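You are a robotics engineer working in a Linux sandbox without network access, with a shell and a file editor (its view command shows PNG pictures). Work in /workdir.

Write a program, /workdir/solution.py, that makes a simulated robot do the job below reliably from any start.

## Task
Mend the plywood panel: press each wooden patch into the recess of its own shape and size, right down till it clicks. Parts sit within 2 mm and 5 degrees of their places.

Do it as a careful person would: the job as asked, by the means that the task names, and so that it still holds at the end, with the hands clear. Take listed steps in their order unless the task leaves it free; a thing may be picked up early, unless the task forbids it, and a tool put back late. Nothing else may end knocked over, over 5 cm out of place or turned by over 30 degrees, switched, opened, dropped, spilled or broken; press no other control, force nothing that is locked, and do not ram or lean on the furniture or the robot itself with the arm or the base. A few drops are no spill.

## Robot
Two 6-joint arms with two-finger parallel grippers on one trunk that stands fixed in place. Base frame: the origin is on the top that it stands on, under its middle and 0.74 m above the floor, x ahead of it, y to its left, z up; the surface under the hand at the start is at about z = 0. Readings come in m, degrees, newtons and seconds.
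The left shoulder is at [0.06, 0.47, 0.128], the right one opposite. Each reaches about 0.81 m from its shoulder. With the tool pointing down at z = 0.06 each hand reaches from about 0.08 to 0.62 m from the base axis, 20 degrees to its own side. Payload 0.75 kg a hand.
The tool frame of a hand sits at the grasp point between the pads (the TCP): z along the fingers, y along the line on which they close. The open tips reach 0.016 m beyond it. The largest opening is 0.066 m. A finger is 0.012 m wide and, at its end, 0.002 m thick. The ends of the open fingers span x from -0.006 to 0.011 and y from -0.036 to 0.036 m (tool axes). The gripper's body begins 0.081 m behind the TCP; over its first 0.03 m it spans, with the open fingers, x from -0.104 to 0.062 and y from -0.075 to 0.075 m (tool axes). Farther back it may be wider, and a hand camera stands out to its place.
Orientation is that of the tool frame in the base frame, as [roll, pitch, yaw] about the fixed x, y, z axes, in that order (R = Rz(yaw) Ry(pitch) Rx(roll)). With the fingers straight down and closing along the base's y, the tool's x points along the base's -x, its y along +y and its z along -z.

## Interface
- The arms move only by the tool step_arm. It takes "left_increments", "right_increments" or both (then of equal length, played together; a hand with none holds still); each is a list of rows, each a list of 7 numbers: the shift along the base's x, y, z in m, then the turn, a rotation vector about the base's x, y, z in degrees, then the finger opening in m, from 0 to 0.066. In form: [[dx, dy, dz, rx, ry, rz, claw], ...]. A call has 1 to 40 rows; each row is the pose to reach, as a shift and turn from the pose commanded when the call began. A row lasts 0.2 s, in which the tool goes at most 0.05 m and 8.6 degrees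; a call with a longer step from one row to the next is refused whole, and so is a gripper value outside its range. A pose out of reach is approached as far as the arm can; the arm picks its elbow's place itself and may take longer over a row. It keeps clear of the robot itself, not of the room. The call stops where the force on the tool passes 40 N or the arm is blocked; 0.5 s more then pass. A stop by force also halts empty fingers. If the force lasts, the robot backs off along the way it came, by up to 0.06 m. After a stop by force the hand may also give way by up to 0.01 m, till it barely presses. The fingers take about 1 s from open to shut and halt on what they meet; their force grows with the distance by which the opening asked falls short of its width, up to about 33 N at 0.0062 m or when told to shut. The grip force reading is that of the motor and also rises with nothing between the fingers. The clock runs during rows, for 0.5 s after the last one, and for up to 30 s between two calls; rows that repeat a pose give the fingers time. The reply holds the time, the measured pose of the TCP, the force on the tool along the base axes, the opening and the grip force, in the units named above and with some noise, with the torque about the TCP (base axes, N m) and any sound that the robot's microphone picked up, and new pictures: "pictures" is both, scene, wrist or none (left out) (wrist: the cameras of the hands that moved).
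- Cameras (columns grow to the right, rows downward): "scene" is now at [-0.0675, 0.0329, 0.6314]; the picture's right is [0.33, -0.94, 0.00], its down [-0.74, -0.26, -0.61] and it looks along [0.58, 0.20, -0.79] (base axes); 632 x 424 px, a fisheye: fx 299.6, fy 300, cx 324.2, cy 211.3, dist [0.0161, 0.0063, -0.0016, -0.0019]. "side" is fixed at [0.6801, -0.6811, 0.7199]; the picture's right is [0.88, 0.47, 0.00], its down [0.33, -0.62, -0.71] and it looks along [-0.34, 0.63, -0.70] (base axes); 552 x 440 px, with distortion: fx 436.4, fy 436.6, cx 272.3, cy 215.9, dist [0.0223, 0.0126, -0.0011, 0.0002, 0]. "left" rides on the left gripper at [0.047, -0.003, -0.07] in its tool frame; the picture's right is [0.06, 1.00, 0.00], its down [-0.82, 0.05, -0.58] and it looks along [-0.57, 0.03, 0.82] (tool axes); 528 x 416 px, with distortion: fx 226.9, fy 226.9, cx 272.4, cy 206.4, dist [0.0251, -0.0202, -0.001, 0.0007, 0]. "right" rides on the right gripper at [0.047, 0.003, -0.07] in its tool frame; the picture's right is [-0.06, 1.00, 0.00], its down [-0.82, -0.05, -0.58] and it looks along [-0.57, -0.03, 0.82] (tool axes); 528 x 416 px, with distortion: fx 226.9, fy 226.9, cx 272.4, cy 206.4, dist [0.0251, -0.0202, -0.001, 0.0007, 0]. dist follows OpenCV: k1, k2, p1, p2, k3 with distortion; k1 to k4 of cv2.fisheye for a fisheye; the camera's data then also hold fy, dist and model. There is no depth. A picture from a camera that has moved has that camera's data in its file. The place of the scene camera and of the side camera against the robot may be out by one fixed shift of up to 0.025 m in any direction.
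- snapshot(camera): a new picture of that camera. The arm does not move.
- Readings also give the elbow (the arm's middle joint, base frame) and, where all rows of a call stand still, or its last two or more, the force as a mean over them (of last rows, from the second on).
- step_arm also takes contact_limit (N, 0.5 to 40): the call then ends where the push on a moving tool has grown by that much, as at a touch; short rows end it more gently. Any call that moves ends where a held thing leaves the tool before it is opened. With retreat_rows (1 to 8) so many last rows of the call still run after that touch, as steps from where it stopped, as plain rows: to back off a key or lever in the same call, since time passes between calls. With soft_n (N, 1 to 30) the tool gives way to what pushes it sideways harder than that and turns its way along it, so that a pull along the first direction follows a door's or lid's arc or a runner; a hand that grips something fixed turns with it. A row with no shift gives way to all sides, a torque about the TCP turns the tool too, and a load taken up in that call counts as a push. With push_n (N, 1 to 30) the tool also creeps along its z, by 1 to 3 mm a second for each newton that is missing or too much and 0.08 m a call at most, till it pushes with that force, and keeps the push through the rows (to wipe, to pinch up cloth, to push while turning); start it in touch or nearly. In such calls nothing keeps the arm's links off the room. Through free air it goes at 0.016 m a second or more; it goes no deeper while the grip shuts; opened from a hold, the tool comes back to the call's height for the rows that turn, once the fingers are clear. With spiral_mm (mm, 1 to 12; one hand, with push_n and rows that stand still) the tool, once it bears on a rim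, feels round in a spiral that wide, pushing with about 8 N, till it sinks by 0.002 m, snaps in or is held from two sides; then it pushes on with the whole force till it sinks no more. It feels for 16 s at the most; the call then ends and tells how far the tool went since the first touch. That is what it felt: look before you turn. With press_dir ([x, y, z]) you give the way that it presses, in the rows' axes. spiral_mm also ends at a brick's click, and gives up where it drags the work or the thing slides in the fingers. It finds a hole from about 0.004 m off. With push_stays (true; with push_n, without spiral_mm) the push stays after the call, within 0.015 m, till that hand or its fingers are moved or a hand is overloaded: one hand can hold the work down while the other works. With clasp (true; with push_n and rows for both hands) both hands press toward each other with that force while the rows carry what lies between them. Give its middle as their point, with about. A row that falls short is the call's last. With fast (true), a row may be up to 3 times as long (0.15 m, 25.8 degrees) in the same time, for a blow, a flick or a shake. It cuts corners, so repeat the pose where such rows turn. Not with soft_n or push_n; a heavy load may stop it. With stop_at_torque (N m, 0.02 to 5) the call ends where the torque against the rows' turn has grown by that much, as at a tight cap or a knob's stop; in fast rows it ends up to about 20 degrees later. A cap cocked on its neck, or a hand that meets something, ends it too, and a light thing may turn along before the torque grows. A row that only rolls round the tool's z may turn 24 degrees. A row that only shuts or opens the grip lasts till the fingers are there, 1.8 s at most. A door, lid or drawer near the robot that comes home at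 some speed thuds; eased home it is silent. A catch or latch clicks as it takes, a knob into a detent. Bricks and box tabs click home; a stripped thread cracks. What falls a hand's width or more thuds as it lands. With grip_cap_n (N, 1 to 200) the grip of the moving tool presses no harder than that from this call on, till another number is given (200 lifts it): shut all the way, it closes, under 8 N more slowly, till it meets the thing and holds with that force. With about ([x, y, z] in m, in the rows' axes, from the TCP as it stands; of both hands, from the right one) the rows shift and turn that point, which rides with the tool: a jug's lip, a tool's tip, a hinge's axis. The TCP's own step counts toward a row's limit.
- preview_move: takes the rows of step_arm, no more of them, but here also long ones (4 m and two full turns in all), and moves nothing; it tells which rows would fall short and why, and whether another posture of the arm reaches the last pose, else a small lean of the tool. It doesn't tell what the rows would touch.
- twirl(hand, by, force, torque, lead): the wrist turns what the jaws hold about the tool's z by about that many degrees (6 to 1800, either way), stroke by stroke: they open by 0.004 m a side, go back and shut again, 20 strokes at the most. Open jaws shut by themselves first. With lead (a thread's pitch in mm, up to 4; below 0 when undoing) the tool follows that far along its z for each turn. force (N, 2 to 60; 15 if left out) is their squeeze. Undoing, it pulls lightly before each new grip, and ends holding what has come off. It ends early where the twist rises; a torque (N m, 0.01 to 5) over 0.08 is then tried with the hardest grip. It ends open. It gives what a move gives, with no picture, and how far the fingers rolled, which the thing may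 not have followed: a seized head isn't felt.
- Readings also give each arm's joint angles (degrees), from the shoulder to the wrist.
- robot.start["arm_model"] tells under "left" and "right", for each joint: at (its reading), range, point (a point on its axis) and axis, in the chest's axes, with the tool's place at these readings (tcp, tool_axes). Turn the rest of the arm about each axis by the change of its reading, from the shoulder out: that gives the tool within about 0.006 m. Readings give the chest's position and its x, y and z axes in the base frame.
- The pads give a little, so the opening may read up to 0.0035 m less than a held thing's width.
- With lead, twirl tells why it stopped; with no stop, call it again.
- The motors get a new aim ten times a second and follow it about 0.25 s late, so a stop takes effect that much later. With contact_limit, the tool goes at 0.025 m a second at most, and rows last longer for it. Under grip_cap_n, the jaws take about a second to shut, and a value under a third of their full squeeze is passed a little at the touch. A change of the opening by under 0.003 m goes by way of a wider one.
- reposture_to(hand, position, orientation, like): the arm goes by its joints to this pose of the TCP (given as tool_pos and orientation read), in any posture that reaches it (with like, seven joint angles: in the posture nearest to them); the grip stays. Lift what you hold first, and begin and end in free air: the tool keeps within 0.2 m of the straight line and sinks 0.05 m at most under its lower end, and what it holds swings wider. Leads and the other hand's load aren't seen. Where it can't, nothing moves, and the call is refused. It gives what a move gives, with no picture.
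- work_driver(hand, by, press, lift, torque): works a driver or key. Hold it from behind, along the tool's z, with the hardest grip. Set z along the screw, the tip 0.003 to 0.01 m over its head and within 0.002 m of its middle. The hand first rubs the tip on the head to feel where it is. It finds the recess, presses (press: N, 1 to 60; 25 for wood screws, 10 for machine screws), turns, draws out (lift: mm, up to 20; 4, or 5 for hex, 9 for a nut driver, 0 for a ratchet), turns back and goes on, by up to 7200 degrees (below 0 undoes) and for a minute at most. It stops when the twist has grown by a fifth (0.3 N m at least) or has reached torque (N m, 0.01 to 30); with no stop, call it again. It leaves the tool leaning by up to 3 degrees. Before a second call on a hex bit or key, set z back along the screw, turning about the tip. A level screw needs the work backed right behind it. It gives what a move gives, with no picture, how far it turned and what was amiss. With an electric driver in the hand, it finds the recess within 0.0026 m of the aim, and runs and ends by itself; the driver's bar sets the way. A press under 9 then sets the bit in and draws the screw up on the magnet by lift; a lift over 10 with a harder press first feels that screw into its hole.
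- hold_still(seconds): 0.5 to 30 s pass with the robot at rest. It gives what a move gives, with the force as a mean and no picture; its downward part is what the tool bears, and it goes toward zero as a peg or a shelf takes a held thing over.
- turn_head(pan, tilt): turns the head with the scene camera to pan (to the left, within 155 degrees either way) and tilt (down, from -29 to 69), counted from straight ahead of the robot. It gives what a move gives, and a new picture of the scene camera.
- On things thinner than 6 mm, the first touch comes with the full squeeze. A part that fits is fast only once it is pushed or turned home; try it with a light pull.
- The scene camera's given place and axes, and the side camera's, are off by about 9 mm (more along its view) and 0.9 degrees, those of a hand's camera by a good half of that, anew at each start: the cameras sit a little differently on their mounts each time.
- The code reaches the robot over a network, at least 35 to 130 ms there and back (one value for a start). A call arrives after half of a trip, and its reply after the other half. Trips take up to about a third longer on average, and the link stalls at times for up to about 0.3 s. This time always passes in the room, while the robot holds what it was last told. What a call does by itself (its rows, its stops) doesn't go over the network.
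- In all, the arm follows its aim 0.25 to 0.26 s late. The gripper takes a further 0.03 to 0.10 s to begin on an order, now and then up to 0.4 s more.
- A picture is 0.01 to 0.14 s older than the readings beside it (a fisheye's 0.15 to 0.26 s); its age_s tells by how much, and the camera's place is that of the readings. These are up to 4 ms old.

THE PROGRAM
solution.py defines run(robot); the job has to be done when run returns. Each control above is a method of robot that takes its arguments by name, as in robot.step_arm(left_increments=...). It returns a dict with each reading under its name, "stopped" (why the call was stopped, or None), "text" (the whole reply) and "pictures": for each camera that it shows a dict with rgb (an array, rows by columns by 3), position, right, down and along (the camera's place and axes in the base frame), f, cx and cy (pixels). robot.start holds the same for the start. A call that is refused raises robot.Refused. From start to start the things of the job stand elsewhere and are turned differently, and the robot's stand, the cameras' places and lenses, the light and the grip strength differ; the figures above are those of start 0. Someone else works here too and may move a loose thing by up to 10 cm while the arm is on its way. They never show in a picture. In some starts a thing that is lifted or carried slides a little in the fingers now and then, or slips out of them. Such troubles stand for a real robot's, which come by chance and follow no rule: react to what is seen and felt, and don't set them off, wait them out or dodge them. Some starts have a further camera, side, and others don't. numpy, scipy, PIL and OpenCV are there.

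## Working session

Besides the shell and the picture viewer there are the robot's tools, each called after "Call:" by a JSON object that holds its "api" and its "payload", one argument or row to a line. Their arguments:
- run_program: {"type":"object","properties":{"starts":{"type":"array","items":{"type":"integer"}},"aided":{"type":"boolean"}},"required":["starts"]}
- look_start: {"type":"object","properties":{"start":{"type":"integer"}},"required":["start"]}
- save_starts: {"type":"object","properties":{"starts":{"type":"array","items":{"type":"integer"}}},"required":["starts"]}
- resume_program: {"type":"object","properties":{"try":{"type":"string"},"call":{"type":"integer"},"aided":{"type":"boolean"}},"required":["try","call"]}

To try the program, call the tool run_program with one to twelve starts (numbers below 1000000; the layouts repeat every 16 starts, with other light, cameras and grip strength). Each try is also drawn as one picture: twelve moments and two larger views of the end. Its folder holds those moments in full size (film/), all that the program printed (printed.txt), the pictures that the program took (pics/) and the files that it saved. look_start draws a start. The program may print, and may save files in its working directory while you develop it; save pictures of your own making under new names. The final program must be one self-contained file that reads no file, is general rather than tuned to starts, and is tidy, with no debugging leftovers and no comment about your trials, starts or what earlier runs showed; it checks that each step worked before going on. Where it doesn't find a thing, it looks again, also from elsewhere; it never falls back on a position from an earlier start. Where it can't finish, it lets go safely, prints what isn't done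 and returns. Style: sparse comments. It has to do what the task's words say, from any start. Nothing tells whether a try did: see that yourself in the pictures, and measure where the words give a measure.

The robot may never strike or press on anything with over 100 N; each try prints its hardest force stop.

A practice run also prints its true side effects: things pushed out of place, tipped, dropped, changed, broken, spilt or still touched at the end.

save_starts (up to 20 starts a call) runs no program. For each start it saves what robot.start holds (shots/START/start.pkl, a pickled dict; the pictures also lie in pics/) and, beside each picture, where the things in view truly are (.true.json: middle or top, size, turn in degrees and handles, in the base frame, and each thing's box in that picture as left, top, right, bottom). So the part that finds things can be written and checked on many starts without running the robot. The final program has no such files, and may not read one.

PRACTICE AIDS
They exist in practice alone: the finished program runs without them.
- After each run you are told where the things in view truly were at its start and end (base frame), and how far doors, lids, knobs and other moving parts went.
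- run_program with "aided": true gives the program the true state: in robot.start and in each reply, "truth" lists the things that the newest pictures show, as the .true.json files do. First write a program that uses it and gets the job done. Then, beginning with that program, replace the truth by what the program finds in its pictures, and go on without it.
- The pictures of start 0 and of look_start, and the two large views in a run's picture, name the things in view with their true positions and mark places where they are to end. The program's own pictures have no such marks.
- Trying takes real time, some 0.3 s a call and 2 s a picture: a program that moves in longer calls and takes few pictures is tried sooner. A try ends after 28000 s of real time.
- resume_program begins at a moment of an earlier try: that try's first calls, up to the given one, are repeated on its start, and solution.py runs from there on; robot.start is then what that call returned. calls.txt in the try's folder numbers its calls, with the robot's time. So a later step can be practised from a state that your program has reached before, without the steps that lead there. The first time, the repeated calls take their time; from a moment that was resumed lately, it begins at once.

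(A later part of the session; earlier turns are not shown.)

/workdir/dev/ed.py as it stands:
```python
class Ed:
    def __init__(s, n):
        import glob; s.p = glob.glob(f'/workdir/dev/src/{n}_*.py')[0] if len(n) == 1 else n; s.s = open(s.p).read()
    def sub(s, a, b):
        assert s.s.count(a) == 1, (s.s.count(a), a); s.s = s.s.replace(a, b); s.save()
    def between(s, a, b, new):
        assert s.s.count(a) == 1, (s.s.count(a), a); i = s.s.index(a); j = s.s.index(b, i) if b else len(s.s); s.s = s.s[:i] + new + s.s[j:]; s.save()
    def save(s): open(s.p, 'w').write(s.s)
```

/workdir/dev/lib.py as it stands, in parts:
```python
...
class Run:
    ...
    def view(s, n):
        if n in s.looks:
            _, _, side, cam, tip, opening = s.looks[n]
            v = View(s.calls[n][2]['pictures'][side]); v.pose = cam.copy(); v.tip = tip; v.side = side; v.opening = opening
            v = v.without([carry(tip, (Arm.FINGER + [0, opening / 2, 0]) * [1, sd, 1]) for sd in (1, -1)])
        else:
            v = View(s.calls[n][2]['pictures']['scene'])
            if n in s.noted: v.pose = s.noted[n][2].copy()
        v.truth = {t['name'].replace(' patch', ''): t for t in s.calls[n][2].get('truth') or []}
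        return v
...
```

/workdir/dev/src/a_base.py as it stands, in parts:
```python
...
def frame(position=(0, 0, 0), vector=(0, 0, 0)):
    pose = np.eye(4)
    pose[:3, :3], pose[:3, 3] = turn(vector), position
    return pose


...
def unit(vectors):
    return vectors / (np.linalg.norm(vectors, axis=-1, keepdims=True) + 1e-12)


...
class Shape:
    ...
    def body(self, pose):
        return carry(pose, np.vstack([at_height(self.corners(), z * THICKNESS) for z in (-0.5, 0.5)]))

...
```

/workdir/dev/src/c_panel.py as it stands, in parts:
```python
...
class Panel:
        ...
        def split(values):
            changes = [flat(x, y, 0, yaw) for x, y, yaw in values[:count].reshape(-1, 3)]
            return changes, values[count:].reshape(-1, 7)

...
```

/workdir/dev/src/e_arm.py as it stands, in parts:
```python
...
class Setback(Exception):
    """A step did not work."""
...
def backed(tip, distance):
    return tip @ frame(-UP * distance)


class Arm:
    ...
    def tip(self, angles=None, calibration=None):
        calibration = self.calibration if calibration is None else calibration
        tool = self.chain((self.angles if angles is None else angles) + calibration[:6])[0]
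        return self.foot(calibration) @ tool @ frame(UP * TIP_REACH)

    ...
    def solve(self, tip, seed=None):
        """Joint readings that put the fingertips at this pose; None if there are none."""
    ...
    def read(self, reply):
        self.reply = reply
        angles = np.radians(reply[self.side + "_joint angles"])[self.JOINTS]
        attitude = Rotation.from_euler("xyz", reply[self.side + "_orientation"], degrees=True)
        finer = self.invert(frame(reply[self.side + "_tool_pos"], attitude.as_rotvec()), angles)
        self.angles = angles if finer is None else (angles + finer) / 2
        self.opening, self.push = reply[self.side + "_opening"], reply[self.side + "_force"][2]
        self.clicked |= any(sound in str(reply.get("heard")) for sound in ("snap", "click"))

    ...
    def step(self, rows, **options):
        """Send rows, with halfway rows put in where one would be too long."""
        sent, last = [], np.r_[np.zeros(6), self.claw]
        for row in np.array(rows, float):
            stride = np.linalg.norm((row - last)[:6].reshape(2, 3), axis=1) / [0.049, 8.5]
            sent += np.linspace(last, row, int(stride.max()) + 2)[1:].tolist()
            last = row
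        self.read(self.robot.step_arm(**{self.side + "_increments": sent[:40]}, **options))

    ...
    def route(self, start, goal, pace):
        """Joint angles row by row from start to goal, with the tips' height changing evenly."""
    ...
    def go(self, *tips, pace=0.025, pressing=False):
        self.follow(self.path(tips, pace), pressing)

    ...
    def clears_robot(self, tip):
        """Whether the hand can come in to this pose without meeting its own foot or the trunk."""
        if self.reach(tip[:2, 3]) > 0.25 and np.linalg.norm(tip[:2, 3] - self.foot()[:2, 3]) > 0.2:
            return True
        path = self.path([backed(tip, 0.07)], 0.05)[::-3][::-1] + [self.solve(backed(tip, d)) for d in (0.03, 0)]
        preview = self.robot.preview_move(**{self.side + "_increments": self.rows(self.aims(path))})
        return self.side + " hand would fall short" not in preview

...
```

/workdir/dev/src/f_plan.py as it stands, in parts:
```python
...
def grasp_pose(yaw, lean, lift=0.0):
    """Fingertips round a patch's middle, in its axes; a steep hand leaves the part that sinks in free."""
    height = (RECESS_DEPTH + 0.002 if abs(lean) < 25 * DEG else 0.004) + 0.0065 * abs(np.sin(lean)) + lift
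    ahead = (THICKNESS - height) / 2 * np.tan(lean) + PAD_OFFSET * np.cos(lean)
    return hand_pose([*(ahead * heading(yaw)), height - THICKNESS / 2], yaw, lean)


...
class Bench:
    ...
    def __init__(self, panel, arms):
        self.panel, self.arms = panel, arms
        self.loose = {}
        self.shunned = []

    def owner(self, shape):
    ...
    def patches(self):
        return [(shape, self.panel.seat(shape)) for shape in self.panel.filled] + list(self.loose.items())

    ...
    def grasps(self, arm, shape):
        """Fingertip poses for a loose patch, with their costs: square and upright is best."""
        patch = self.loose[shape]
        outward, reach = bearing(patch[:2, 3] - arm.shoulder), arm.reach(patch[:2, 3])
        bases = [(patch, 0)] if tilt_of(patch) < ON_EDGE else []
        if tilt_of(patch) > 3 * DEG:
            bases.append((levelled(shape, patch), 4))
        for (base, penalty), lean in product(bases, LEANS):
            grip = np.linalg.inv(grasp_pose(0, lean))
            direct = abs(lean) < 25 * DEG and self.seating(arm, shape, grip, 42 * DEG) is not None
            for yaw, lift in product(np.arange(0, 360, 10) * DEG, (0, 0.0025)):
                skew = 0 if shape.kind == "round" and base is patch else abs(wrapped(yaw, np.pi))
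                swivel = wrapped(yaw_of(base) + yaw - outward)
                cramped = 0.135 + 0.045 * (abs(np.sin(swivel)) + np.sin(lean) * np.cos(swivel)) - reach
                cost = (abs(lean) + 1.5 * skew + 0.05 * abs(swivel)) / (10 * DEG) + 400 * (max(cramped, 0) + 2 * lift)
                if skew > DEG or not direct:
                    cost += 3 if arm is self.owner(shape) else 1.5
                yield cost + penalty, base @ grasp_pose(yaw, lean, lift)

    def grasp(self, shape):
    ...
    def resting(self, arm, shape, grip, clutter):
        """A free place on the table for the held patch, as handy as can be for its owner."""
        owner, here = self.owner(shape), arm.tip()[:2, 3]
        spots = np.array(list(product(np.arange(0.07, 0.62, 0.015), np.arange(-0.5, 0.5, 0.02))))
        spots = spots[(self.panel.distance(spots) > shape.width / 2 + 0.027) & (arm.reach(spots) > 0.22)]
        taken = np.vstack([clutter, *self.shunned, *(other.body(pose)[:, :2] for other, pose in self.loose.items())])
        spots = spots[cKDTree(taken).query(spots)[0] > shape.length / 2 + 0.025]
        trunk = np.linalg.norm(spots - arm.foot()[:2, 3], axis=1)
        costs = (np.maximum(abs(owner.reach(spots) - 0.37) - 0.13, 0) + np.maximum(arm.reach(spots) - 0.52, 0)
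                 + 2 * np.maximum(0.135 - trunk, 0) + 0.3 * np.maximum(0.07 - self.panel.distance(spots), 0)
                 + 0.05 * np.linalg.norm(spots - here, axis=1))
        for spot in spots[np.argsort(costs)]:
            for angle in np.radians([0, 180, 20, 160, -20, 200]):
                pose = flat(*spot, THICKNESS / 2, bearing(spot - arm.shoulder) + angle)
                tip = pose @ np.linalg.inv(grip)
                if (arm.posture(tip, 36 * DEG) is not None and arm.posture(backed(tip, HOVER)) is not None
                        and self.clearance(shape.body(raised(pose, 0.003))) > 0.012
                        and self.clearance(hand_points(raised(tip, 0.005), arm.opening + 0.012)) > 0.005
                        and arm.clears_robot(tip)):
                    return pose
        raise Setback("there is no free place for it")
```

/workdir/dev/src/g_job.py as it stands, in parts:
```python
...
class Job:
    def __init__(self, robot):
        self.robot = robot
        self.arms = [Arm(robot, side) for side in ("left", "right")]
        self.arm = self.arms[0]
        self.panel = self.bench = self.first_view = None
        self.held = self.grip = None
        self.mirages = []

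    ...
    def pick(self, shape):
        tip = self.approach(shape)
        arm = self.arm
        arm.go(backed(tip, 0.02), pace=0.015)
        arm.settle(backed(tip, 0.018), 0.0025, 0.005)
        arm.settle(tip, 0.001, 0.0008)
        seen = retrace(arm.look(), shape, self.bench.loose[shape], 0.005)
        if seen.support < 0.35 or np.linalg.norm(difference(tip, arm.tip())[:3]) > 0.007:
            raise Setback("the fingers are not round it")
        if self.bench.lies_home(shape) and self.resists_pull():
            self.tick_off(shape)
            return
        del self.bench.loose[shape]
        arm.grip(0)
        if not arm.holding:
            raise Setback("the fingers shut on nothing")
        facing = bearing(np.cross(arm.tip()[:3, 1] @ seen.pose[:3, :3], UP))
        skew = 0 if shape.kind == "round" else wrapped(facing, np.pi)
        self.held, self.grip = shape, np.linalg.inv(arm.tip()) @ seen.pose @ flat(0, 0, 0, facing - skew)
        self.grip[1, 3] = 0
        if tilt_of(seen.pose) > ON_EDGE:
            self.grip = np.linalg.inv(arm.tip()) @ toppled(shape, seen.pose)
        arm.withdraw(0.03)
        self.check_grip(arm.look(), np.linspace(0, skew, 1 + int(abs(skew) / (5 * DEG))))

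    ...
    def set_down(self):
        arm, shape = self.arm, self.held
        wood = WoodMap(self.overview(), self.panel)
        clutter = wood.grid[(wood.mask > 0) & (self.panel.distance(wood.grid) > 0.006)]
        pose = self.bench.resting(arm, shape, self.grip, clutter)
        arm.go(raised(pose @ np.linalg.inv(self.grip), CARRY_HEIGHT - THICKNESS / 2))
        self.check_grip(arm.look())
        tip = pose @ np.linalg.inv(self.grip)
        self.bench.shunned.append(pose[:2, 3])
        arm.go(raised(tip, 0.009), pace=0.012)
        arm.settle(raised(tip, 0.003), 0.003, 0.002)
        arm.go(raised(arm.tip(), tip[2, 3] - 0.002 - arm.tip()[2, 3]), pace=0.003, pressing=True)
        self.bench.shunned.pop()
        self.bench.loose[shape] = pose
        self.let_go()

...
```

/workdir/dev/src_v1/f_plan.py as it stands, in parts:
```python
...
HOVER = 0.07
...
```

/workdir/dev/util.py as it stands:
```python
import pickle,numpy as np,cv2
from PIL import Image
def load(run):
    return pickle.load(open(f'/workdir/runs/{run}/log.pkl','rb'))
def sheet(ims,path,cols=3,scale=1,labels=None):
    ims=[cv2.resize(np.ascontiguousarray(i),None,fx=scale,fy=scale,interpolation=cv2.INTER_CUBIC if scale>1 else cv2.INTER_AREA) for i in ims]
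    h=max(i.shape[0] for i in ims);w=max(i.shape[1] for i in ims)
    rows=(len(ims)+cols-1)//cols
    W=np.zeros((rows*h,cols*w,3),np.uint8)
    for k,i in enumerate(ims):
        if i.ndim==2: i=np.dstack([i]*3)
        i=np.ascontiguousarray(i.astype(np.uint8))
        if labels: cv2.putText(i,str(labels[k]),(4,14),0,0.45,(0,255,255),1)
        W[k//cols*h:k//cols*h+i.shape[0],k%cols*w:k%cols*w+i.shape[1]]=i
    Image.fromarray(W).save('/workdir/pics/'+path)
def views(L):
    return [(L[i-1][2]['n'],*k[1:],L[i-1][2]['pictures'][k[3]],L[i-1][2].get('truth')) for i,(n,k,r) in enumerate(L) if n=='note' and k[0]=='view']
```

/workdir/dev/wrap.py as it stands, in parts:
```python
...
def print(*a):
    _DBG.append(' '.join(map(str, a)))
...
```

Call:
{"api": "run_program", "payload": {
  "starts": [65,69,70,72,73,74,75,77],
  "aided": true
}}

```text
start 65: the program ran to its end; ended at 897 s after 549 calls; force stops 0; side effects: none; picture: runs/016_start65/film.png
truly, at the start (base frame, m): large boat patch middle [0.524, -0.346, 0.008], turned -51.0 degrees; small round patch middle [0.221, -0.409, 0.008], turned -159.0 degrees; small butterfly patch middle [0.337, 0.427, 0.008], turned 37.0 degrees; tiny boat patch middle [0.185, 0.358, 0.008], turned 178.0 degrees; large round patch middle [0.508, 0.395, 0.008], turned 80.0 degrees; medium round patch middle [0.386, -0.532, 0.008], turned 56.0 degrees; small boat patch middle [0.389, -0.382, 0.008], turned 97.0 degrees; medium boat patch middle [0.562, 0.246, 0.008], turned -178.0 degrees; large butterfly patch middle [0.309, 0.32, 0.008], turned -30.0 degrees; plywood panel middle [0.3, -0.03, 0.009], turned -90.0 degrees
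truly, at the end (base frame, m): 
7 setbacks; 0 misses; All patches have clicked into their recesses. real 933 cpu 41

start 69: the program ran to its end; ended at 714 s after 442 calls; force stops 0; side effects: none; picture: runs/016_start69/film.png
truly, at the start (base frame, m): large boat patch middle [0.506, -0.411, 0.008], turned 10.0 degrees; small round patch middle [0.227, -0.395, 0.008], turned 80.0 degrees; small butterfly patch middle [0.217, 0.266, 0.008], turned -154.0 degrees; tiny boat patch middle [0.206, 0.144, 0.008], turned -96.0 degrees; large round patch middle [0.413, 0.306, 0.008], turned 66.0 degrees; medium round patch middle [0.295, -0.525, 0.008], turned 20.0 degrees; small boat patch middle [0.285, -0.418, 0.008], turned -90.0 degrees; medium boat patch middle [0.513, 0.285, 0.008], turned 44.0 degrees; large butterfly patch middle [0.394, 0.207, 0.008], turned -93.0 degrees; plywood panel middle [0.35, -0.13, 0.009], turned -90.0 degrees
truly, at the end (base frame, m): large boat patch middle [0.402, 0.032, 0.02], turned 90.0 degrees; small round patch middle [0.428, -0.072, 0.02], turned 91.0 degrees; small butterfly patch middle [0.39, -0.158, 0.02], turned 90.0 degrees; tiny boat patch middle [0.432, -0.24, 0.02], turned -90.0 degrees; large round patch middle [0.392, -0.318, 0.02], turned -44.0 degrees; medium round patch middle [0.284, 0.056, 0.02], turned 71.0 degrees; small boat patch middle [0.314, -0.042, 0.02], turned -90.0 degrees; medium boat patch middle [0.28, -0.155, 0.02], turned -90.0 degrees; large butterfly patch middle [0.298, -0.282, 0.02], turned -90.0 degrees; plywood panel middle [0.35, -0.13, 0.009], turned -90.0 degrees
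3 setbacks; 0 misses; All patches have clicked into their recesses. real 736 cpu 28

start 70: the program ran to its end; ended at 717 s after 441 calls; force stops 0; side effects: none; picture: runs/016_start70/film.png
truly, at the start (base frame, m): large boat patch middle [0.629, -0.389, 0.008], turned -21.0 degrees; small round patch middle [0.185, -0.447, 0.008], turned 127.0 degrees; small butterfly patch middle [0.256, 0.414, 0.008], turned -156.0 degrees; tiny boat patch middle [0.192, 0.176, 0.008], turned 99.0 degrees; large round patch middle [0.507, 0.247, 0.008], turned -146.0 degrees; medium round patch middle [0.496, -0.569, 0.008], turned 39.0 degrees; small boat patch middle [0.526, -0.413, 0.008], turned 22.0 degrees; medium boat patch middle [0.62, 0.12, 0.008], turned -140.0 degrees; large butterfly patch middle [0.366, 0.277, 0.008], turned -87.0 degrees; plywood panel middle [0.35, -0.13, 0.009], turned -90.0 degrees
truly, at the end (base frame, m): large boat patch middle [0.402, 0.032, 0.02], turned 90.0 degrees; small round patch middle [0.428, -0.072, 0.02], turned 107.0 degrees; small butterfly patch middle [0.389, -0.158, 0.02], turned 90.0 degrees; tiny boat patch middle [0.431, -0.24, 0.02], turned 89.0 degrees; large round patch middle [0.391, -0.318, 0.02], turned 68.0 degrees; medium round patch middle [0.284, 0.056, 0.02], turned 121.0 degrees; small boat patch middle [0.314, -0.042, 0.02], turned 91.0 degrees; medium boat patch middle [0.279, -0.155, 0.02], turned 90.0 degrees; large butterfly patch middle [0.297, -0.282, 0.02], turned -90.0 degrees; plywood panel middle [0.349, -0.13, 0.009], turned -90.0 degrees
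4 setbacks; 0 misses; All patches have clicked into their recesses. real 780 cpu 36

start 72: the program ran to its end; ended at 766 s after 492 calls; force stops 0; side effects: none; picture: runs/016_start72/film.png
truly, at the start (base frame, m): large boat patch middle [0.371, -0.398, 0.008], turned 7.0 degrees; small round patch middle [0.228, -0.353, 0.008], turned -89.0 degrees; small butterfly patch middle [0.204, 0.407, 0.008], turned -49.0 degrees; tiny boat patch middle [0.129, 0.293, 0.008], turned -91.0 degrees; large round patch middle [0.331, 0.314, 0.008], turned 174.0 degrees; medium round patch middle [0.486, -0.527, 0.008], turned -101.0 degrees; small boat patch middle [0.141, -0.357, 0.008], turned -112.0 degrees; medium boat patch middle [0.471, 0.343, 0.008], turned 155.0 degrees; large butterfly patch middle [0.238, 0.289, 0.008], turned 134.0 degrees; plywood panel middle [0.3, -0.03, 0.009], turned -90.0 degrees
truly, at the end (base frame, m): 
3 setbacks; 0 misses; All patches have clicked into their recesses. real 816 cpu 33

start 73: the program ran to its end; ended at 767 s after 472 calls; force stops 0; side effects: none; picture: runs/016_start73/film.png
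truly, at the start (base frame, m): large boat patch middle [0.53, -0.326, 0.008], turned -167.0 degrees; small round patch middle [0.209, -0.412, 0.008], turned 1.0 degrees; small butterfly patch middle [0.281, 0.285, 0.008], turned -180.0 degrees; tiny boat patch middle [0.211, 0.211, 0.008], turned -178.0 degrees; large round patch middle [0.36, 0.371, 0.008], turned 153.0 degrees; medium round patch middle [0.385, -0.606, 0.008], turned 129.0 degrees; small boat patch middle [0.421, -0.437, 0.008], turned 5.0 degrees; medium boat patch middle [0.508, 0.247, 0.008], turned -65.0 degrees; large butterfly patch middle [0.328, 0.193, 0.008], turned 69.0 degrees; plywood panel middle [0.3, -0.13, 0.009], turned -90.0 degrees
truly, at the end (base frame, m): large boat patch middle [0.352, 0.033, 0.02], turned 90.0 degrees; small round patch middle [0.378, -0.071, 0.02], turned 21.0 degrees; small butterfly patch middle [0.34, -0.157, 0.02], turned 90.0 degrees; tiny boat patch middle [0.382, -0.239, 0.02], turned 90.0 degrees; large round patch middle [0.342, -0.317, 0.02], turned 90.0 degrees; medium round patch middle [0.234, 0.057, 0.02], turned 156.0 degrees; small boat patch middle [0.264, -0.041, 0.02], turned 90.0 degrees; medium boat patch middle [0.23, -0.154, 0.02], turned -90.0 degrees; large butterfly patch middle [0.248, -0.281, 0.02], turned 90.0 degrees; plywood panel middle [0.3, -0.129, 0.009], turned -90.0 degrees
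6 setbacks; 0 misses; All patches have clicked into their recesses. real 804 cpu 37

start 74: the program ran to its end; ended at 910 s after 566 calls; force stops 0; side effects: none; picture: runs/016_start74/film.png
truly, at the start (base frame, m): large boat patch middle [0.567, -0.339, 0.008], turned 90.0 degrees; small round patch middle [0.177, -0.503, 0.008], turned 164.0 degrees; small butterfly patch middle [0.236, 0.362, 0.008], turned 164.0 degrees; tiny boat patch middle [0.096, 0.191, 0.008], turned -30.0 degrees; large round patch middle [0.392, 0.366, 0.008], turned -38.0 degrees; medium round patch middle [0.279, -0.48, 0.008], turned -156.0 degrees; small boat patch middle [0.346, -0.405, 0.008], turned -94.0 degrees; medium boat patch middle [0.594, 0.251, 0.008], turned 147.0 degrees; large butterfly patch middle [0.386, 0.245, 0.008], turned -143.0 degrees; plywood panel middle [0.3, -0.08, 0.009], turned -90.0 degrees
truly, at the end (base frame, m): large boat patch middle [0.353, 0.081, 0.02], turned 90.0 degrees; small round patch middle [0.379, -0.023, 0.02], turned -9.0 degrees; small butterfly patch middle [0.341, -0.109, 0.02], turned 90.0 degrees; tiny boat patch middle [0.383, -0.191, 0.02], turned -91.0 degrees; large round patch middle [0.343, -0.269, 0.02], turned -151.0 degrees; medium round patch middle [0.235, 0.105, 0.02], turned -56.0 degrees; small boat patch middle [0.265, 0.007, 0.021], turned -90.0 degrees; medium boat patch middle [0.231, -0.106, 0.02], turned 90.0 degrees; large butterfly patch middle [0.249, -0.233, 0.02], turned 90.0 degrees; taped trimmings bundle middle [0.66, -0.6, 0.02], turned -89.0 degrees; plywood panel middle [0.301, -0.081, 0.009], turned -90.0 degrees
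9 setbacks; 1 misses; All patches have clicked into their recesses. real 996 cpu 52

start 75: the program ran to its end; ended at 806 s after 514 calls; force stops 0; side effects: none; picture: runs/016_start75/film.png
truly, at the start (base frame, m): large boat patch middle [0.568, -0.25, 0.008], turned 135.0 degrees; small round patch middle [0.151, -0.265, 0.008], turned -82.0 degrees; small butterfly patch middle [0.26, 0.438, 0.008], turned 102.0 degrees; tiny boat patch middle [0.253, 0.312, 0.008], turned 136.0 degrees; large round patch middle [0.441, 0.384, 0.008], turned 177.0 degrees; medium round patch middle [0.358, -0.502, 0.008], turned -107.0 degrees; small boat patch middle [0.319, -0.384, 0.008], turned 94.0 degrees; medium boat patch middle [0.528, 0.26, 0.008], turned -2.0 degrees; large butterfly patch middle [0.358, 0.306, 0.008], turned 116.0 degrees; plywood panel middle [0.3, -0.03, 0.009], turned -90.0 degrees
truly, at the end (base frame, m): large boat patch middle [0.352, 0.132, 0.02], turned -90.0 degrees; small round patch middle [0.378, 0.028, 0.02], turned -117.0 degrees; small butterfly patch middle [0.34, -0.058, 0.02], turned 90.0 degrees; tiny boat patch middle [0.382, -0.14, 0.02], turned 89.0 degrees; large round patch middle [0.342, -0.218, 0.02], turned 33.0 degrees; medium round patch middle [0.234, 0.156, 0.02], turned -51.0 degrees; small boat patch middle [0.264, 0.058, 0.02], turned 90.0 degrees; medium boat patch middle [0.23, -0.055, 0.02], turned -90.0 degrees; large butterfly patch middle [0.248, -0.182, 0.02], turned 90.0 degrees; taped trimmings bundle middle [0.66, -0.55, 0.02], turned -89.0 degrees
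6 setbacks; 0 misses; All patches have clicked into their recesses. real 899 cpu 34

start 77: the program ran to its end; ended at 840 s after 557 calls; force stops 0; side effects: none; picture: runs/016_start77/film.png
truly, at the start (base frame, m): large boat patch middle [0.465, -0.43, 0.008], turned -62.0 degrees; small round patch middle [0.189, -0.519, 0.008], turned 41.0 degrees; small butterfly patch middle [0.312, 0.248, 0.008], turned -66.0 degrees; tiny boat patch middle [0.167, 0.151, 0.008], turned -117.0 degrees; large round patch middle [0.397, 0.319, 0.008], turned -13.0 degrees; medium round patch middle [0.286, -0.413, 0.008], turned -115.0 degrees; small boat patch middle [0.387, -0.447, 0.008], turned 108.0 degrees; medium boat patch middle [0.526, 0.241, 0.008], turned 100.0 degrees; large butterfly patch middle [0.394, 0.214, 0.008], turned -11.0 degrees; plywood panel middle [0.35, -0.13, 0.009], turned -90.0 degrees
truly, at the end (base frame, m): large boat patch middle [0.402, 0.033, 0.02], turned 90.0 degrees; small round patch middle [0.428, -0.071, 0.02], turned 111.0 degrees; small butterfly patch middle [0.39, -0.157, 0.02], turned -90.0 degrees; tiny boat patch middle [0.432, -0.239, 0.02], turned -89.0 degrees; large round patch middle [0.391, -0.317, 0.02], turned -77.0 degrees; medium round patch middle [0.285, 0.057, 0.02], turned -69.0 degrees; small boat patch middle [0.314, -0.041, 0.02], turned -91.0 degrees; medium boat patch middle [0.28, -0.154, 0.02], turned 90.0 degrees; large butterfly patch middle [0.298, -0.281, 0.02], turned -90.0 degrees; plywood panel middle [0.35, -0.129, 0.009], turned -90.0 degrees
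9 setbacks; 1 misses; All patches have clicked into their recesses. real 906 cpu 35
```

```bash
cd /workdir/dev && cp -r src src_v4 && python3 story.py 016 | cut -c1-300
```

```text
start65 medium boat |77 DROP(z26 t0) |97 CLICK
start65 small boat |119 !the fingers are not ro |131 T0.64/z7/t0(z8 t0)(z8 t0) DROP(z8 t0) |153 CLICK
start65 large butterfly |176 DROP(z26 t0) |194 chg1 T0.51/z26/t0(z26 t0)(z26 t0) rest |219 CLICK
start65 large boat |243 DROP(z8 t0) |259 rest |280 CLICK
start65 tiny boat |302 rest |330 in CLICK
start65 medium round |362 DROP(z24 t21) |380 chg1 T0.82/z23/t18(z24 t21)(z24 t21) rest |410 CLICK
start65 small butterfly |435 DROP(z8 t180) |451 rest |474 CLICK
start69 tiny boat |58 DROP(z8 t0) |74 rest |96 CLICK
start69 large boat |121 rest |141 in CLICK
start69 medium round |287 DROP(z26 t0) |307 CLICK
start69 large round |381 DROP(z8 t0) |397 rest |418 CLICK
start70 tiny boat |102 DROP(z8 t180) |121 rest |144 CLICK
start70 large butterfly |185 DROP(z8 t0) |201 rest |222 CLICK
start70 large boat |242 DROP(z26 t0) |259 chg1 T0.53/z26/t7(z26 t0) T0.54/z27/t7(z26 t0) rest |287 CLICK
start70 large round |313 DROP(z8 t0) |331 rest |354 CLICK
start72 large boat |34 rest |57 T0.54/z7/t0(z8 t0)(z8 t0) in CLICK
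start72 large round |97 DROP(z26 t0) |114 chg1 rest |137 in
start72 small round |159 rest |183 in CLICK
start72 small boat |264 DROP(z8 t0) |281 CLICK
start72 small butterfly |403 DROP(z8 t180) |426 rest |448 CLICK
start73 small round |34 in CLICK
start73 small boat |104 DROP(z26 t0) |120 T0.60/z24/t0(z26 t0) in CLICK
start73 tiny boat |148 DROP(z26 t0) |165 chg1 T0.63/z26/t0(z26 t0)(z26 t0) rest |191 in CLICK
start73 large boat |223 DROP(z26 t0) |242 chg1 T0.76/z25/t0(z26 t0)(z26 t0) in CLICK
start73 small butterfly |278 DROP(z8 t180) |297 rest |319 CLICK
start73 medium round |382 DROP(z8 t0) |397 in CLICK
start73 large round |427 DROP(z26 t0) |445 chg1 CLICK
start74 medium round |34 !the fingers are not ro |47 rest |72 CLICK
start74 tiny boat |93 DROP(z8 t0) |110 rest |135 CLICK
start74 small boat |159 DROP(z26 t0) |176 in CLICK
start74 large butterfly |203 DROP(z26 t0) |218 chg1 !the held thing left th |236 chg1 CLICK
start74 small round |263 DROP(z28 t90) |281 chg1 T0.83/z28/t83(z28 t90) T0.48/z31/t89(z28 t90) !it is not where it was |294 chg1 T0.84/z29/t84(z28 t90) T0.63/z30/t83(z28 t90) rest |321 in CLICK
start74 medium boat |351 DROP(z8 t0) |369 rest |392 miss in CLICK
start74 large boat |425 rest |445 in CLICK
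start74 large round |476 rest |497 in CLICK
start74 small butterfly |524 DROP(z26 t0) |543 chg1 CLICK
start75 medium round |34 DROP(z8 t0) |49 rest |72 in CLICK
start75 large butterfly |192 DROP(z8 t0) |208 rest |230 CLICK
start75 small round |252 DROP(z26 t0) |268 chg1 rest |294 CLICK
start75 medium boat |317 DROP(z26 t0) |335 CLICK
start75 large round |381 DROP(z8 t0) |398 chg1 rest |424 CLICK
start75 small butterfly |450 DROP(z8 t0) |471 rest |493 CLICK
start77 medium round |34 miss in CLICK
start77 large butterfly |165 DROP(z8 t0) |182 rest |205 CLICK
start77 small boat |226 DROP(z23 t14) |242 chg2 T0.60/z19/t0(z23 t14)(z23 t14) CLICK
start77 small butterfly |269 DROP(z8 t180) |287 rest |309 CLICK
start77 small round |331 !the fingers are not ro |352 !the fingers are not ro |371 !the fingers are not ro |487 !the fingers are not ro |508 !the fingers are not ro |528 CLICK
start77 large round |428 DROP(z8 t0) |443 rest |464 CLICK
```

View /workdir/runs/016_start65/film.png

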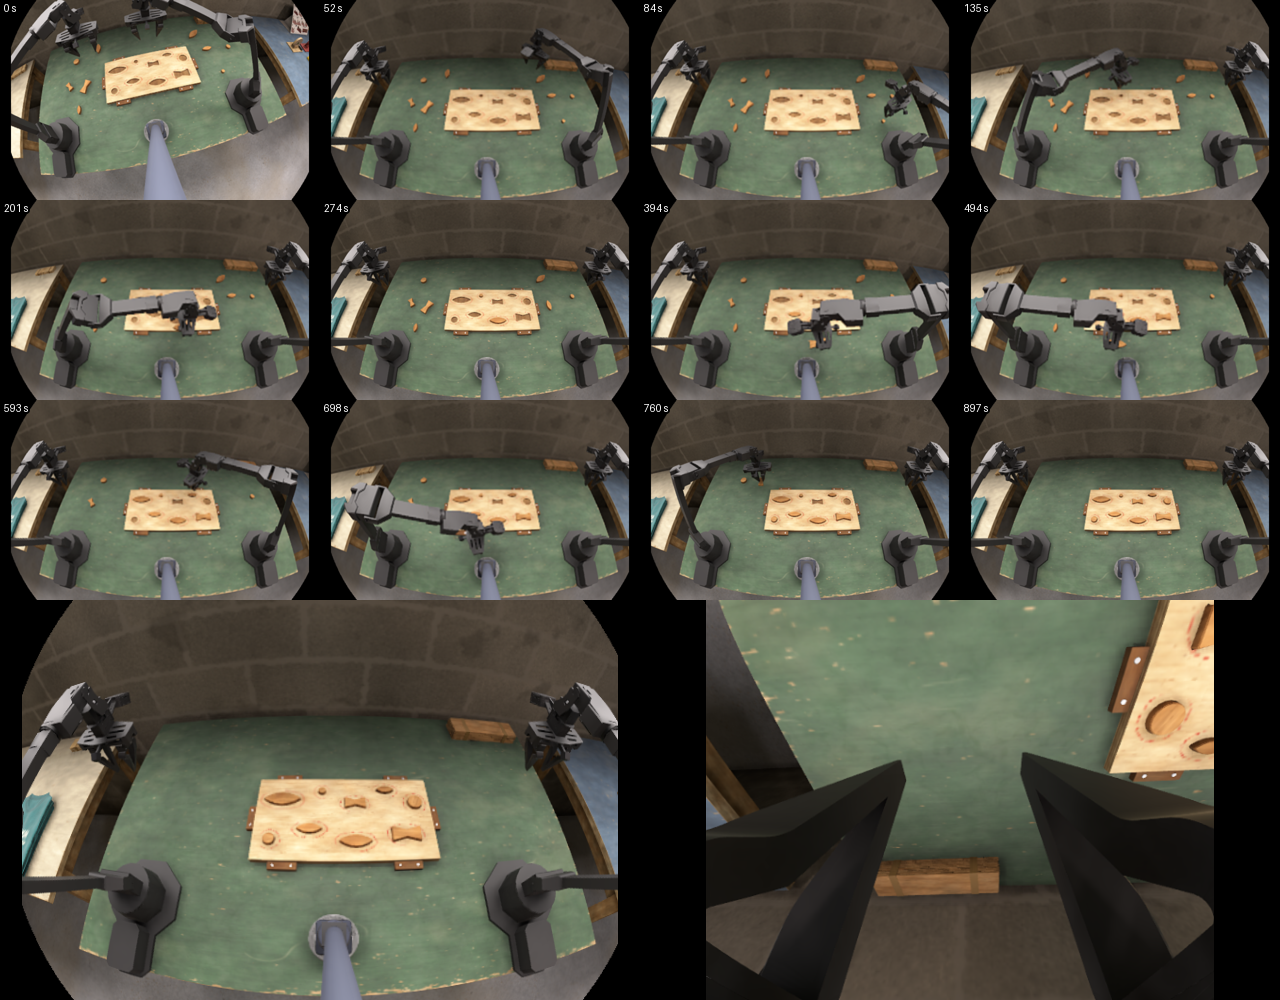

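```bash
cd /workdir/dev && python3 story.py 016_start77 "small round" | cut -c1-170 | head -60; python3 story.py 016_start65 "small boat" | cut -c1-170 | head -14;  python3 story.py 016_start74 "medium round" | cut -c1-170 | head -12; python3 story.py 016_start72 "large round" | cut -c1-170 | tail -8; python3 story.py 016_start72 "large boat" | cut -c1-170 | head -16
```

```text
|331
 [334] grasp right patch [ 187.2 -497.4 7.5 0. -0. 0.1] r 0.143 lean -10 open 38 [-21. -18. 152. 1. 56. -3.] 0.2s
 [336] seen small round 0.88
 [336] inspect True T[0.189, -0.519, 0.008] yaw 41.0 tilt 0
 [337] grasp right patch [ 188.8 -496.1 6.9 0. -0. 1.9] r 0.144 lean 0 open 38 [-21. -26. 158. 1. 49. -5.] 0.2s
 [347] settle False 9 [-1.39 0.06 17.37 -0.41 -0.89 -0.3 ]
Setback with the small round patch: the fingers are not round it
|352
 [353] grasp right patch [ 188.8 -496.1 6.9 0. -0. 1.9] r 0.144 lean 0 open 38 [-21. -26. 158. 1. 49. -5.] 0.2s
 [355] seen small round 0.97
 [355] inspect True T[0.189, -0.519, 0.008] yaw 41.0 tilt 0
 [356] grasp right patch [ 188.9 -496.2 7.2 0. 0. 0.4] r 0.145 lean 0 open 38 [-21. -26. 158. 1. 49. -3.] 0.2s
 [366] settle False 9 [-0.07 0.8 11.53 0.04 -0.08 -0.11]
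Setback with the small round patch: the fingers are not round it
|371
 [372] grasp right patch [ 188.9 -496.2 7.2 0. 0. 0.4] r 0.145 lean 0 open 38 [-21. -26. 158. 1. 49. -3.] 0.2s
 [374] seen small round 0.94
 [374] inspect True T[0.189, -0.519, 0.008] yaw 41.0 tilt 0
 [375] grasp right patch [ 188.5 -496.1 7.2 0. 0. -2.6] r 0.144 lean 0 open 38 [-21. -26. 158. 1. 49. -0.] 0.2s
 [385] settle False 9 [-0.83 0.58 17.39 -0.07 -0.19 -0.17]
Setback with the small round patch: the fingers are not round it
|487
 [488] grasp right patch [ 187.3 -497.6 7.4 0. -0. -0. ] r 0.144 lean 0 open 38 [-21. -27. 158. 1. 49. -4.] 0.2s
 [490] seen small round 0.94
 [490] inspect True T[0.189, -0.519, 0.008] yaw 41.0 tilt 0
 [491] grasp right patch [ 188.3 -496. 7.2 0. 0. -1. ] r 0.144 lean 0 open 38 [-21. -27. 158. 1. 49. -2.] 0.2s
 [503] settle False 9 [-3.08 -0.31 17.86 0.19 0.36 -0.18]
Setback with the small round patch: the fingers are not round it
|508
 [509] grasp right patch [ 188.3 -496. 7.2 0. 0. -1. ] r 0.144 lean 0 open 38 [-21. -27. 158. 1. 49. -2.] 0.2s
 [511] seen small round 0.94
 [511] inspect True T[0.189, -0.519, 0.008] yaw 41.0 tilt 0
 [512] grasp right patch [ 188.7 -496.1 7.2 0. 0. -1.1] r 0.144 lean 0 open 38 [-21. -26. 158. 1. 49. -2.] 0.2s
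 [523] settle False 9 [-2.32 2.79 17.75 1.02 0.49 0.11]
Setback with the small round patch: the fingers are not round it
|528
 [529] grasp right patch [ 188.7 -496.1 7.2 0. 0. -1.1] r 0.144 lean 0 open 38 [-21. -26. 158. 1. 49. -2.] 0.1s
 [531] seen small round 0.94
 [531] inspect True T[0.189, -0.519, 0.008] yaw 41.0 tilt 0
 [532] grasp right patch [ 188.8 -496.3 7.2 0. -0. 0.7] r 0.145 lean 0 open 38 [-21. -26. 158. 1. 49. -3.] 0.2s
 [541] shut 0.0185 seen 0.9 [-2.9 1.1 -1.5 -0.1 0. 19.8] z 7.2
 [543] grip [-2.6 0.2 -1.5 -0.1 0. -0.2] [0.8, 0.8, 0.82] 0.0185 T[0.189, -0.52, 0.048] yaw 42.0 tilt 1
 [545] grip [-2.5 0.2 -1.6 -0.2 0. 5.5] [0.78, 0.8, 0.83] 0.0185 T[0.404, -0.046, 0.047] yaw 115.0 tilt 1
 [553] press True CLICK 4 [ 1.57 1.27 -4.3 0.64 -0.4 0.06] [6.0, 7.3, 19.0]
All patches have clicked into their recesses.
real 906 cpu 35

|119
 [120] grasp right patch [ 396.8 -393.2 7.5 0. 0. 98. ] r 0.345 lean 10 open 42 [ 8. 10. 119. 15. 52. -98.] 0.1s
 [122] seen small boat 0.84, large boat 0.54, medium round 0.46
 [122] inspect True T[0.389, -0.382, 0.008] yaw 97.0 tilt 0
 [122] grasp right patch [ 397. -393.7 7.2 0.1 -0. 96.6] r 0.345 lean 10 open 42 [ 8. 10. 120. 15. 52. -97.] 0.1s
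Setback with the small boat patch: the fingers are not round it
|131
 [131] grasp right patch [ 397. -393.7 7.2 0.1 -0. 96.6] r 0.345 lean 10 open 42 [ 8. 10. 120. 15. 52. -97.] 0.1s
 [133] seen 
 [135] TILTED 0.64 [ 362.6 -475.8 6.6 -0.1 -0. 98.4] tilt 0
 [136] inspect True T[0.355, -0.465, 0.008] yaw 99.0 tilt 0
 [136] grasp right patch [ 362.6 -475.8 6.6 -0.1 -0. 98.4] r 0.3 lean 10 open 42 [ 7. 3. 130. -12. 49. 97.] 0.1s
 [139] seen small boat 0.84, medium round 0.78
 [139] inspect True T[0.355, -0.465, 0.008] yaw 99.0 tilt 0
|34
 [35] grasp right patch [ 295.3 -483.4 7.4 0. -0. 0.6] r 0.221 lean 0 open 46 [ -1. -10. 144. -3. 45. -2.] 0.1s
 [37] seen medium round 0.94
 [37] inspect True T[0.279, -0.48, 0.008] yaw -156.0 tilt 0
 [38] grasp right patch [ 296.1 -484.2 6.9 -0. -0. 2.3] r 0.222 lean 0 open 46 [ -1. -9. 144. -3. 45. -4.] 0.1s
Setback with the medium round patch: the fingers are not round it
|47
 [48] grasp right patch [ 296.1 -484.2 6.9 -0. -0. 2.3] r 0.222 lean 0 open 46 [ -1. -9. 144. -3. 45. -4.] 0.1s
 [50] seen medium round 0.92
 [50] inspect True T[0.253, -0.415, 0.008] yaw -153.0 tilt 0
 [51] grasp right patch [ 270. -418. 6.4 -0.1 -0. -3.7] r 0.204 lean 0 open 46 [ 17. -13. 148. -3. 45. 1.] 0.1s
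 [53] seen small boat 0.95, medium round 0.92
 [139] grasp right patch [115. -40. 7.5 0. 0. -82.5] r 0.432 lean 0 open 58 [82. 23. 97. -0. 58. 2.] 0.2s
 [141] seen large round 0.95
 [141] inspect True T[0.124, -0.043, 0.008] yaw 78.0 tilt 0
 [142] grasp right patch [115.9 -37.5 7. -0. 0. -2.3] r 0.435 lean 0 open 58 [82. 24. 97. -0. 59. 2.] 0.2s
 [146] shut 0.0389 seen 0.86 [ -1.4 0.1 2.1 -0.2 0. -78.6] z 6.8
 [148] grip [-1.2 -0.1 2.2 -0.2 0. -0. ] [0.83, 0.84, 0.84] 0.0389 T[0.124, -0.043, 0.049] yaw 78.0 tilt 0
 [150] grip [-1.4 -0.1 2.3 -0.3 -0. 0.2] [0.83, 0.83, 0.83] 0.0389 T[0.386, -0.257, 0.055] yaw 38.0 tilt 0
 [156] press True 2 [-0.07 0.11 -0.54 0.63 -0.66 0.24] [1.8, 3.3, 24.3]
|34
 [34] grasp right patch [ 362.1 -391.9 7.5 -0. -0. 7.4] r 0.32 lean 0 open 54 [ 13. 6. 124. -0. 49. 4.] 0.1s
 [36] seen large boat 0.82
 [36] inspect True T[0.371, -0.398, 0.008] yaw 7.0 tilt 0
 [36] grasp right patch [ 362.9 -392.5 7.6 -0.1 -0. 7.4] r 0.321 lean 0 open 54 [ 13. 6. 124. -0. 49. 4.] 0.1s
 [45] shut 0.037 seen 0.74 [-3.6 -0.2 -0.9 0.8 -0.1 -0.4] z 7.4
 [47] grip [-3.6 0. -0.8 0.6 -0.1 -0.4] [0.67, 0.7, 0.8] 0.037 T[0.368, -0.397, 0.048] yaw 7.0 tilt 0
 [49] rest [115. 40. 7.5 0. 0. 83.1] 0.0s
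 [51] grip [-3.9 0.2 -1. 0.6 -0.1 4. ] [0.7, 0.71, 0.78] SLID 0.037 T[0.127, 0.033, 0.046] yaw 87.0 tilt 0
|57
 [59] grasp left patch [115. 40. 7.5 0. 0. 83.1] r 0.441 lean 0 open 54 [ 80. 25. 95. 3. 61. -15.] 0.1s
 [61] seen 
 [63] TILTED 0.54 [106.1 110.2 6.7 -0.1 0. 82.9] tilt 0
 [64] inspect True T[0.114, 0.106, 0.008] yaw 83.0 tilt 0
 [65] grasp left patch [106.1 110.2 6.7 -0.1 0. 82.9] r 0.37 lean 0 open 54 [ 80. 14. 113. 3. 54. -16.] 0.1s
 [67] seen large boat 0.85
```

```bash
cd /workdir/dev && cat > c2.py <<'E'
from lib import *
R=Run(sys.argv[1]); side=sys.argv[2]
for rng in sys.argv[3:]:
  a,b=map(int,rng.split('-'))
  for n in range(a,b+1):
    name,k,r=R.calls[n]
    if name!='step_arm': print(n,name,r['text'][:300].replace('\n',' | ')); continue
    rows=np.array(k[side+'_increments'])
    print(n,len(rows),(rows[-1,:6]*[1e3,1e3,1e3,1,1,1]).round(1),(np.array(r[side+'_tool_pos'])*1e3).round(1),r[side+'_joint angles'],r[side+'_force'],r['stopped'],{k:v for k,v in r.items() if not k.startswith(('left_','right_','chest','head','time','text','pictures','truth','n','stopped'))})
E
python3 c2.py 16.77 right 337-348 532-541; python3 -c "
from lib import *
R=Run('16.77'); print(R.L[0][2]['arm_model']['right']['range'])"
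```

```text
337 preview_move every row is in reach
338 5 [-12.2   3.4 -53.3  -3.1  -9.6   1.5] [ 190.9 -516.6   46. ] [-20.3, -31.9, 0.0, 156.0, 0.6, 56.4, -3.9] [8.7, -3.1, 2.7] None {"right joints allow a turn about the tool's z of": [0.0, -10.0]}
339 4 [ -0.3  -0.5 -22.7   0.2   0.2   0.2] [ 192.4 -518.    41.9] [-20.7, -31.4, 0.0, 156.8, 0.6, 54.1, -4.4] [0.6, 1.8, 9.7] None {'right hand out of reach, approached as far as the arm can': "row 2 (row 2: the arm would meet the robot's body; short by 0.009 m and 0.0 degrees)", "right joints allow a turn about the tool's z of": [0.0, 0.0]}
340 3 [ -0.8   0.7 -18.2   0.5   1.1   0.2] [ 192.3 -517.9   41.7] [-20.7, -31.4, 0.0, 156.8, 0.6, 54.1, -4.4] [0.0, 0.7, 8.3] None {'right hand out of reach, approached as far as the arm can': "row 1 (row 1: the arm would meet the robot's body; short by 0.009 m and 1.0 degrees)", "right joints allow a turn about the tool's z of": [0.0, 0.0]}
341 3 [ -0.7   0.6 -18.1   0.5   1.    0.2] [ 192.1 -517.9   41.6] [-20.7, -31.4, 0.0, 156.9, 0.7, 54.1, -4.4] [0.1, 2.3, 7.8] None {'right hand out of reach, approached as far as the arm can': "row 1 (row 1: the arm would meet the robot's body; short by 0.009 m and 1.0 degrees)", "right joints allow a turn about the tool's z of": [0.0, 0.0]}
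342 3 [ -0.4   0.4 -17.8   0.4   1.    0.2] [ 191.9 -517.8   41.4] [-20.7, -31.4, 0.0, 156.9, 0.7, 54.1, -4.4] [-0.2, 1.8, 7.8] None {'right hand out of reach, approached as far as the arm can': "row 1 (row 1: the arm would meet the robot's body; short by 0.009 m and 1.0 degrees)", "right joints allow a turn about the tool's z of": [0.0, 0.0]}
343 3 [ -0.2   0.3 -17.7   0.4   1.    0.2] [ 191.6 -517.8   41. ] [-20.7, -31.4, 0.0, 156.9, 0.7, 54.1, -4.4] [0.0, 2.8, 7.9] None {'right hand out of reach, approached as far as the arm can': "row 1 (row 1: the arm would meet the robot's body; short by 0.009 m and 1.0 degrees)", "right joints allow a turn about the tool's z of": [0.0, 0.0]}
344 3 [ -0.1   0.3 -17.6   0.4   1.    0.2] [ 191.4 -517.7   40.8] [-20.7, -31.4, 0.0, 157.0, 0.7, 54.0, -4.4] [-0.6, 1.8, 6.9] None {'right hand out of reach, approached as far as the arm can': "row 1 (row 1: the arm would meet the robot's body; short by 0.009 m and 1.0 degrees)", "right joints allow a turn about the tool's z of": [0.0, 0.0]}
345 3 [  0.2   0.2 -17.3   0.4   1.    0.2] [ 191.3 -517.7   40.7] [-20.7, -31.4, 0.0, 157.0, 0.7, 54.0, -4.4] [-0.8, 2.0, 6.7] None {'right hand out of reach, approached as far as the arm can': "row 1 (row 1: the arm would meet the robot's body; short by 0.008 m and 1.0 degrees)", "right joints allow a turn about the tool's z of": [0.0, 0.0]}
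346 3 [  0.3   0.2 -17.2   0.4   1.    0.2] [ 191.2 -517.6   40.6] [-20.7, -31.3, 0.0, 157.0, 0.7, 54.0, -4.4] [-1.1, 2.2, 6.7] None {'right hand out of reach, approached as far as the arm can': "row 1 (row 1: the arm would meet the robot's body; short by 0.009 m and 1.0 degrees)", "right joints allow a turn about the tool's z of": [0.0, 0.0]}
347 3 [  0.4   0.1 -17.1   0.4   0.9   0.2] [ 191.1 -517.6   40.5] [-20.7, -31.3, 0.0, 157.0, 0.7, 54.0, -4.4] [-1.6, 1.7, 6.1] None {'right hand out of reach, approached as far as the arm can': "row 1 (row 1: the arm would meet the robot's body; short by 0.009 m and 1.0 degrees)", "right joints allow a turn about the tool's z of": [0.0, 0.0]}
348 1 [0. 0. 0. 0. 0. 0.] [ 191.3 -517.7   40.3] [-20.7, -31.3, 0.0, 157.0, 0.7, 54.0, -4.4] [-1.8, 2.1, 6.5] None {"right joints allow a turn about the tool's z of": [0.0, 0.0]}
532 preview_move every row is in reach
533 5 [ -1.8  -0.9 -52.7  -0.7   0.3   2.2] [ 193.9 -518.5   46.4] [-20.5, -31.1, 0.0, 155.5, 0.5, 55.9, -3.6] [-0.5, -0.9, 9.0] None {"right joints allow a turn about the tool's z of": [10.0, -10.0]}
534 4 [ -2.8   1.  -22.1   0.3   0.3  -1. ] [ 193.5 -518.4   36.2] [-20.5, -29.5, 0.0, 157.0, 0.5, 52.6, -3.4] [1.4, 1.2, 9.3] None {'right hand out of reach, approached as far as the arm can': "row 2 (row 2: the arm would meet the robot's body; short by 0.005 m and 0.0 degrees)", "right joints allow a turn about the tool's z of": [0.0, 0.0]}
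535 3 [ -1.2   0.4 -12.4   0.4   0.5  -0.4] [ 193.7 -518.6   34.8] [-20.5, -29.2, 0.0, 157.1, 0.5, 52.2, -3.3] [0.6, 1.3, 9.8] None {'right hand out of reach, approached as far as the arm can': "row 1 (row 1: the arm would meet the robot's body; short by 0.006 m and 0.0 degrees)", "right joints allow a turn about the tool's z of": [0.0, 0.0]}
536 3 [ -1.3   0.5 -11.1   0.4   0.5  -0. ] [ 193.2 -518.5   34.3] [-20.6, -29.2, 0.0, 157.2, 0.5, 52.1, -3.3] [1.6, 2.4, 8.2] None {'right hand out of reach, approached as far as the arm can': "row 1 (row 1: the arm would meet the robot's body; short by 0.006 m and 0.0 degrees)", "right joints allow a turn about the tool's z of": [0.0, 0.0]}
537 3 [ -0.8   0.5 -10.7   0.4   0.5  -0.2] [ 193.2 -518.5   34.3] [-20.6, -29.2, 0.0, 157.2, 0.5, 52.1, -3.3] [-0.2, 1.0, 7.9] None {'right hand out of reach, approached as far as the arm can': "row 1 (row 1: the arm would meet the robot's body; short by 0.006 m and 0.0 degrees)", "right joints allow a turn about the tool's z of": [0.0, 0.0]}
538 3 [ -0.8   0.5 -10.7   0.4   0.5  -0.2] [ 193.  -518.4   34.1] [-20.6, -29.2, 0.0, 157.3, 0.5, 52.1, -3.3] [1.1, 0.9, 9.0] None {'right hand out of reach, approached as far as the arm can': "row 1 (row 1: the arm would meet the robot's body; short by 0.005 m and 0.0 degrees)", "right joints allow a turn about the tool's z of": [0.0, 0.0]}
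539 3 [ -0.4   0.3 -10.4   0.3   0.4  -0.2] [ 192.8 -518.8   24.9] [-21.0, -26.5, 0.0, 158.0, 0.8, 49.4, -3.9] [0.7, 1.4, 8.7] None {"right joints allow a turn about the tool's z of": [0.0, 0.0]}
540 1 [0. 0. 0. 0. 0. 0.] [ 192.6 -518.7   24.8] [-21.0, -26.5, 0.0, 158.0, 0.8, 49.4, -3.9] [0.3, 0.7, 8.8] None {"right joints allow a turn about the tool's z of": [0.0, 0.0]}
541 1 [0. 0. 0. 0. 0. 0.] [ 192.5 -518.8   24.6] [-21.0, -26.5, 0.0, 158.0, 0.7, 49.3, -3.9] [-0.2, 0.0, 11.0] None {"right joints allow a turn about the tool's z of": [0.0, 0.0]}
[[-175.0, 175.0], [-104.0, 70.0], [0.0, 0.0], [2.0, 178.0], [-175.0, 175.0], [-105.0, 126.0], [-175.0, 175.0]]
```

```bash
cd /workdir/dev && cat > e1.py <<'E'
from ed import Ed
e=Ed('e')
e.sub('''        path = self.path([backed(tip, 0.07)], 0.05)[::-3][::-1] + [self.solve(backed(tip, d)) for d in (0.03, 0)]
''','''        nearer = frame([*(0.003 * unit(self.shoulder - tip[:2, 3])), 0]) @ tip
        path = self.path([backed(tip, HOVER)], 0.05)[::-3][::-1]
        path += self.route(path[-1], self.solve(nearer), 0.008)
''')
f=Ed('f')
f.sub("cramped = 0.135 +","cramped = 0.15 +")
f.sub('''        self.shunned = []
''','''        self.failed_spots, self.failed_grasps = [], []
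''')
f.sub("*self.shunned, *(other.body(pose)[:, :2] for other, pose in self.loose.items())])","*self.failed_spots, *(other.body(pose)[:, :2] for other, pose in self.patches())])")
f.sub('''                yield cost + penalty, base @ grasp_pose(yaw, lean, lift)
''','''                tip = base @ grasp_pose(yaw, lean, lift)
                cost += sum(3 / (1 + np.sum(((tip - other) * [5, 5, 5, 80]) ** 2)) for other in self.failed_grasps)
                yield cost + penalty, tip
''')
g=Ed('g')
g.sub("self.bench.shunned.append","self.bench.failed_spots.append")
g.sub("self.bench.shunned.pop","self.bench.failed_spots.pop")
g.sub('''        arm = self.arm
        arm.go(backed(tip, 0.02), pace=0.015)
''','''        arm = self.arm
        self.bench.failed_grasps.append(tip)  # until it has worked
        arm.go(backed(tip, 0.02), pace=0.015)
''')
g.sub('''            raise Setback("the fingers shut on nothing")
''','''            raise Setback("the fingers shut on nothing")
        self.bench.failed_grasps.pop()
''')
E
python3 e1.py; grep -n "failed_spots" src/*; sed -n '/def resting/,/costs = /p' src/f_plan.py
```

```text
src/f_plan.py:39:        self.failed_spots, self.failed_grasps = [], []
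src/f_plan.py:115:        taken = np.vstack([clutter, *self.failed_spots, *(other.body(pose)[:, :2] for other, pose in self.patches())])
src/g_job.py:225:        self.bench.failed_spots.append(pose[:2, 3])
src/g_job.py:229:        self.bench.failed_spots.pop()
    def resting(self, arm, shape, grip, clutter):
        """A free place on the table for the held patch, as handy as can be for its owner."""
        owner, here = self.owner(shape), arm.tip()[:2, 3]
        spots = np.array(list(product(np.arange(0.07, 0.62, 0.015), np.arange(-0.5, 0.5, 0.02))))
        spots = spots[(self.panel.distance(spots) > shape.width / 2 + 0.027) & (arm.reach(spots) > 0.22)]
        taken = np.vstack([clutter, *self.failed_spots, *(other.body(pose)[:, :2] for other, pose in self.patches())])
        spots = spots[cKDTree(taken).query(spots)[0] > shape.length / 2 + 0.025]
        trunk = np.linalg.norm(spots - arm.foot()[:2, 3], axis=1)
        costs = (np.maximum(abs(owner.reach(spots) - 0.37) - 0.13, 0) + np.maximum(arm.reach(spots) - 0.52, 0)
```

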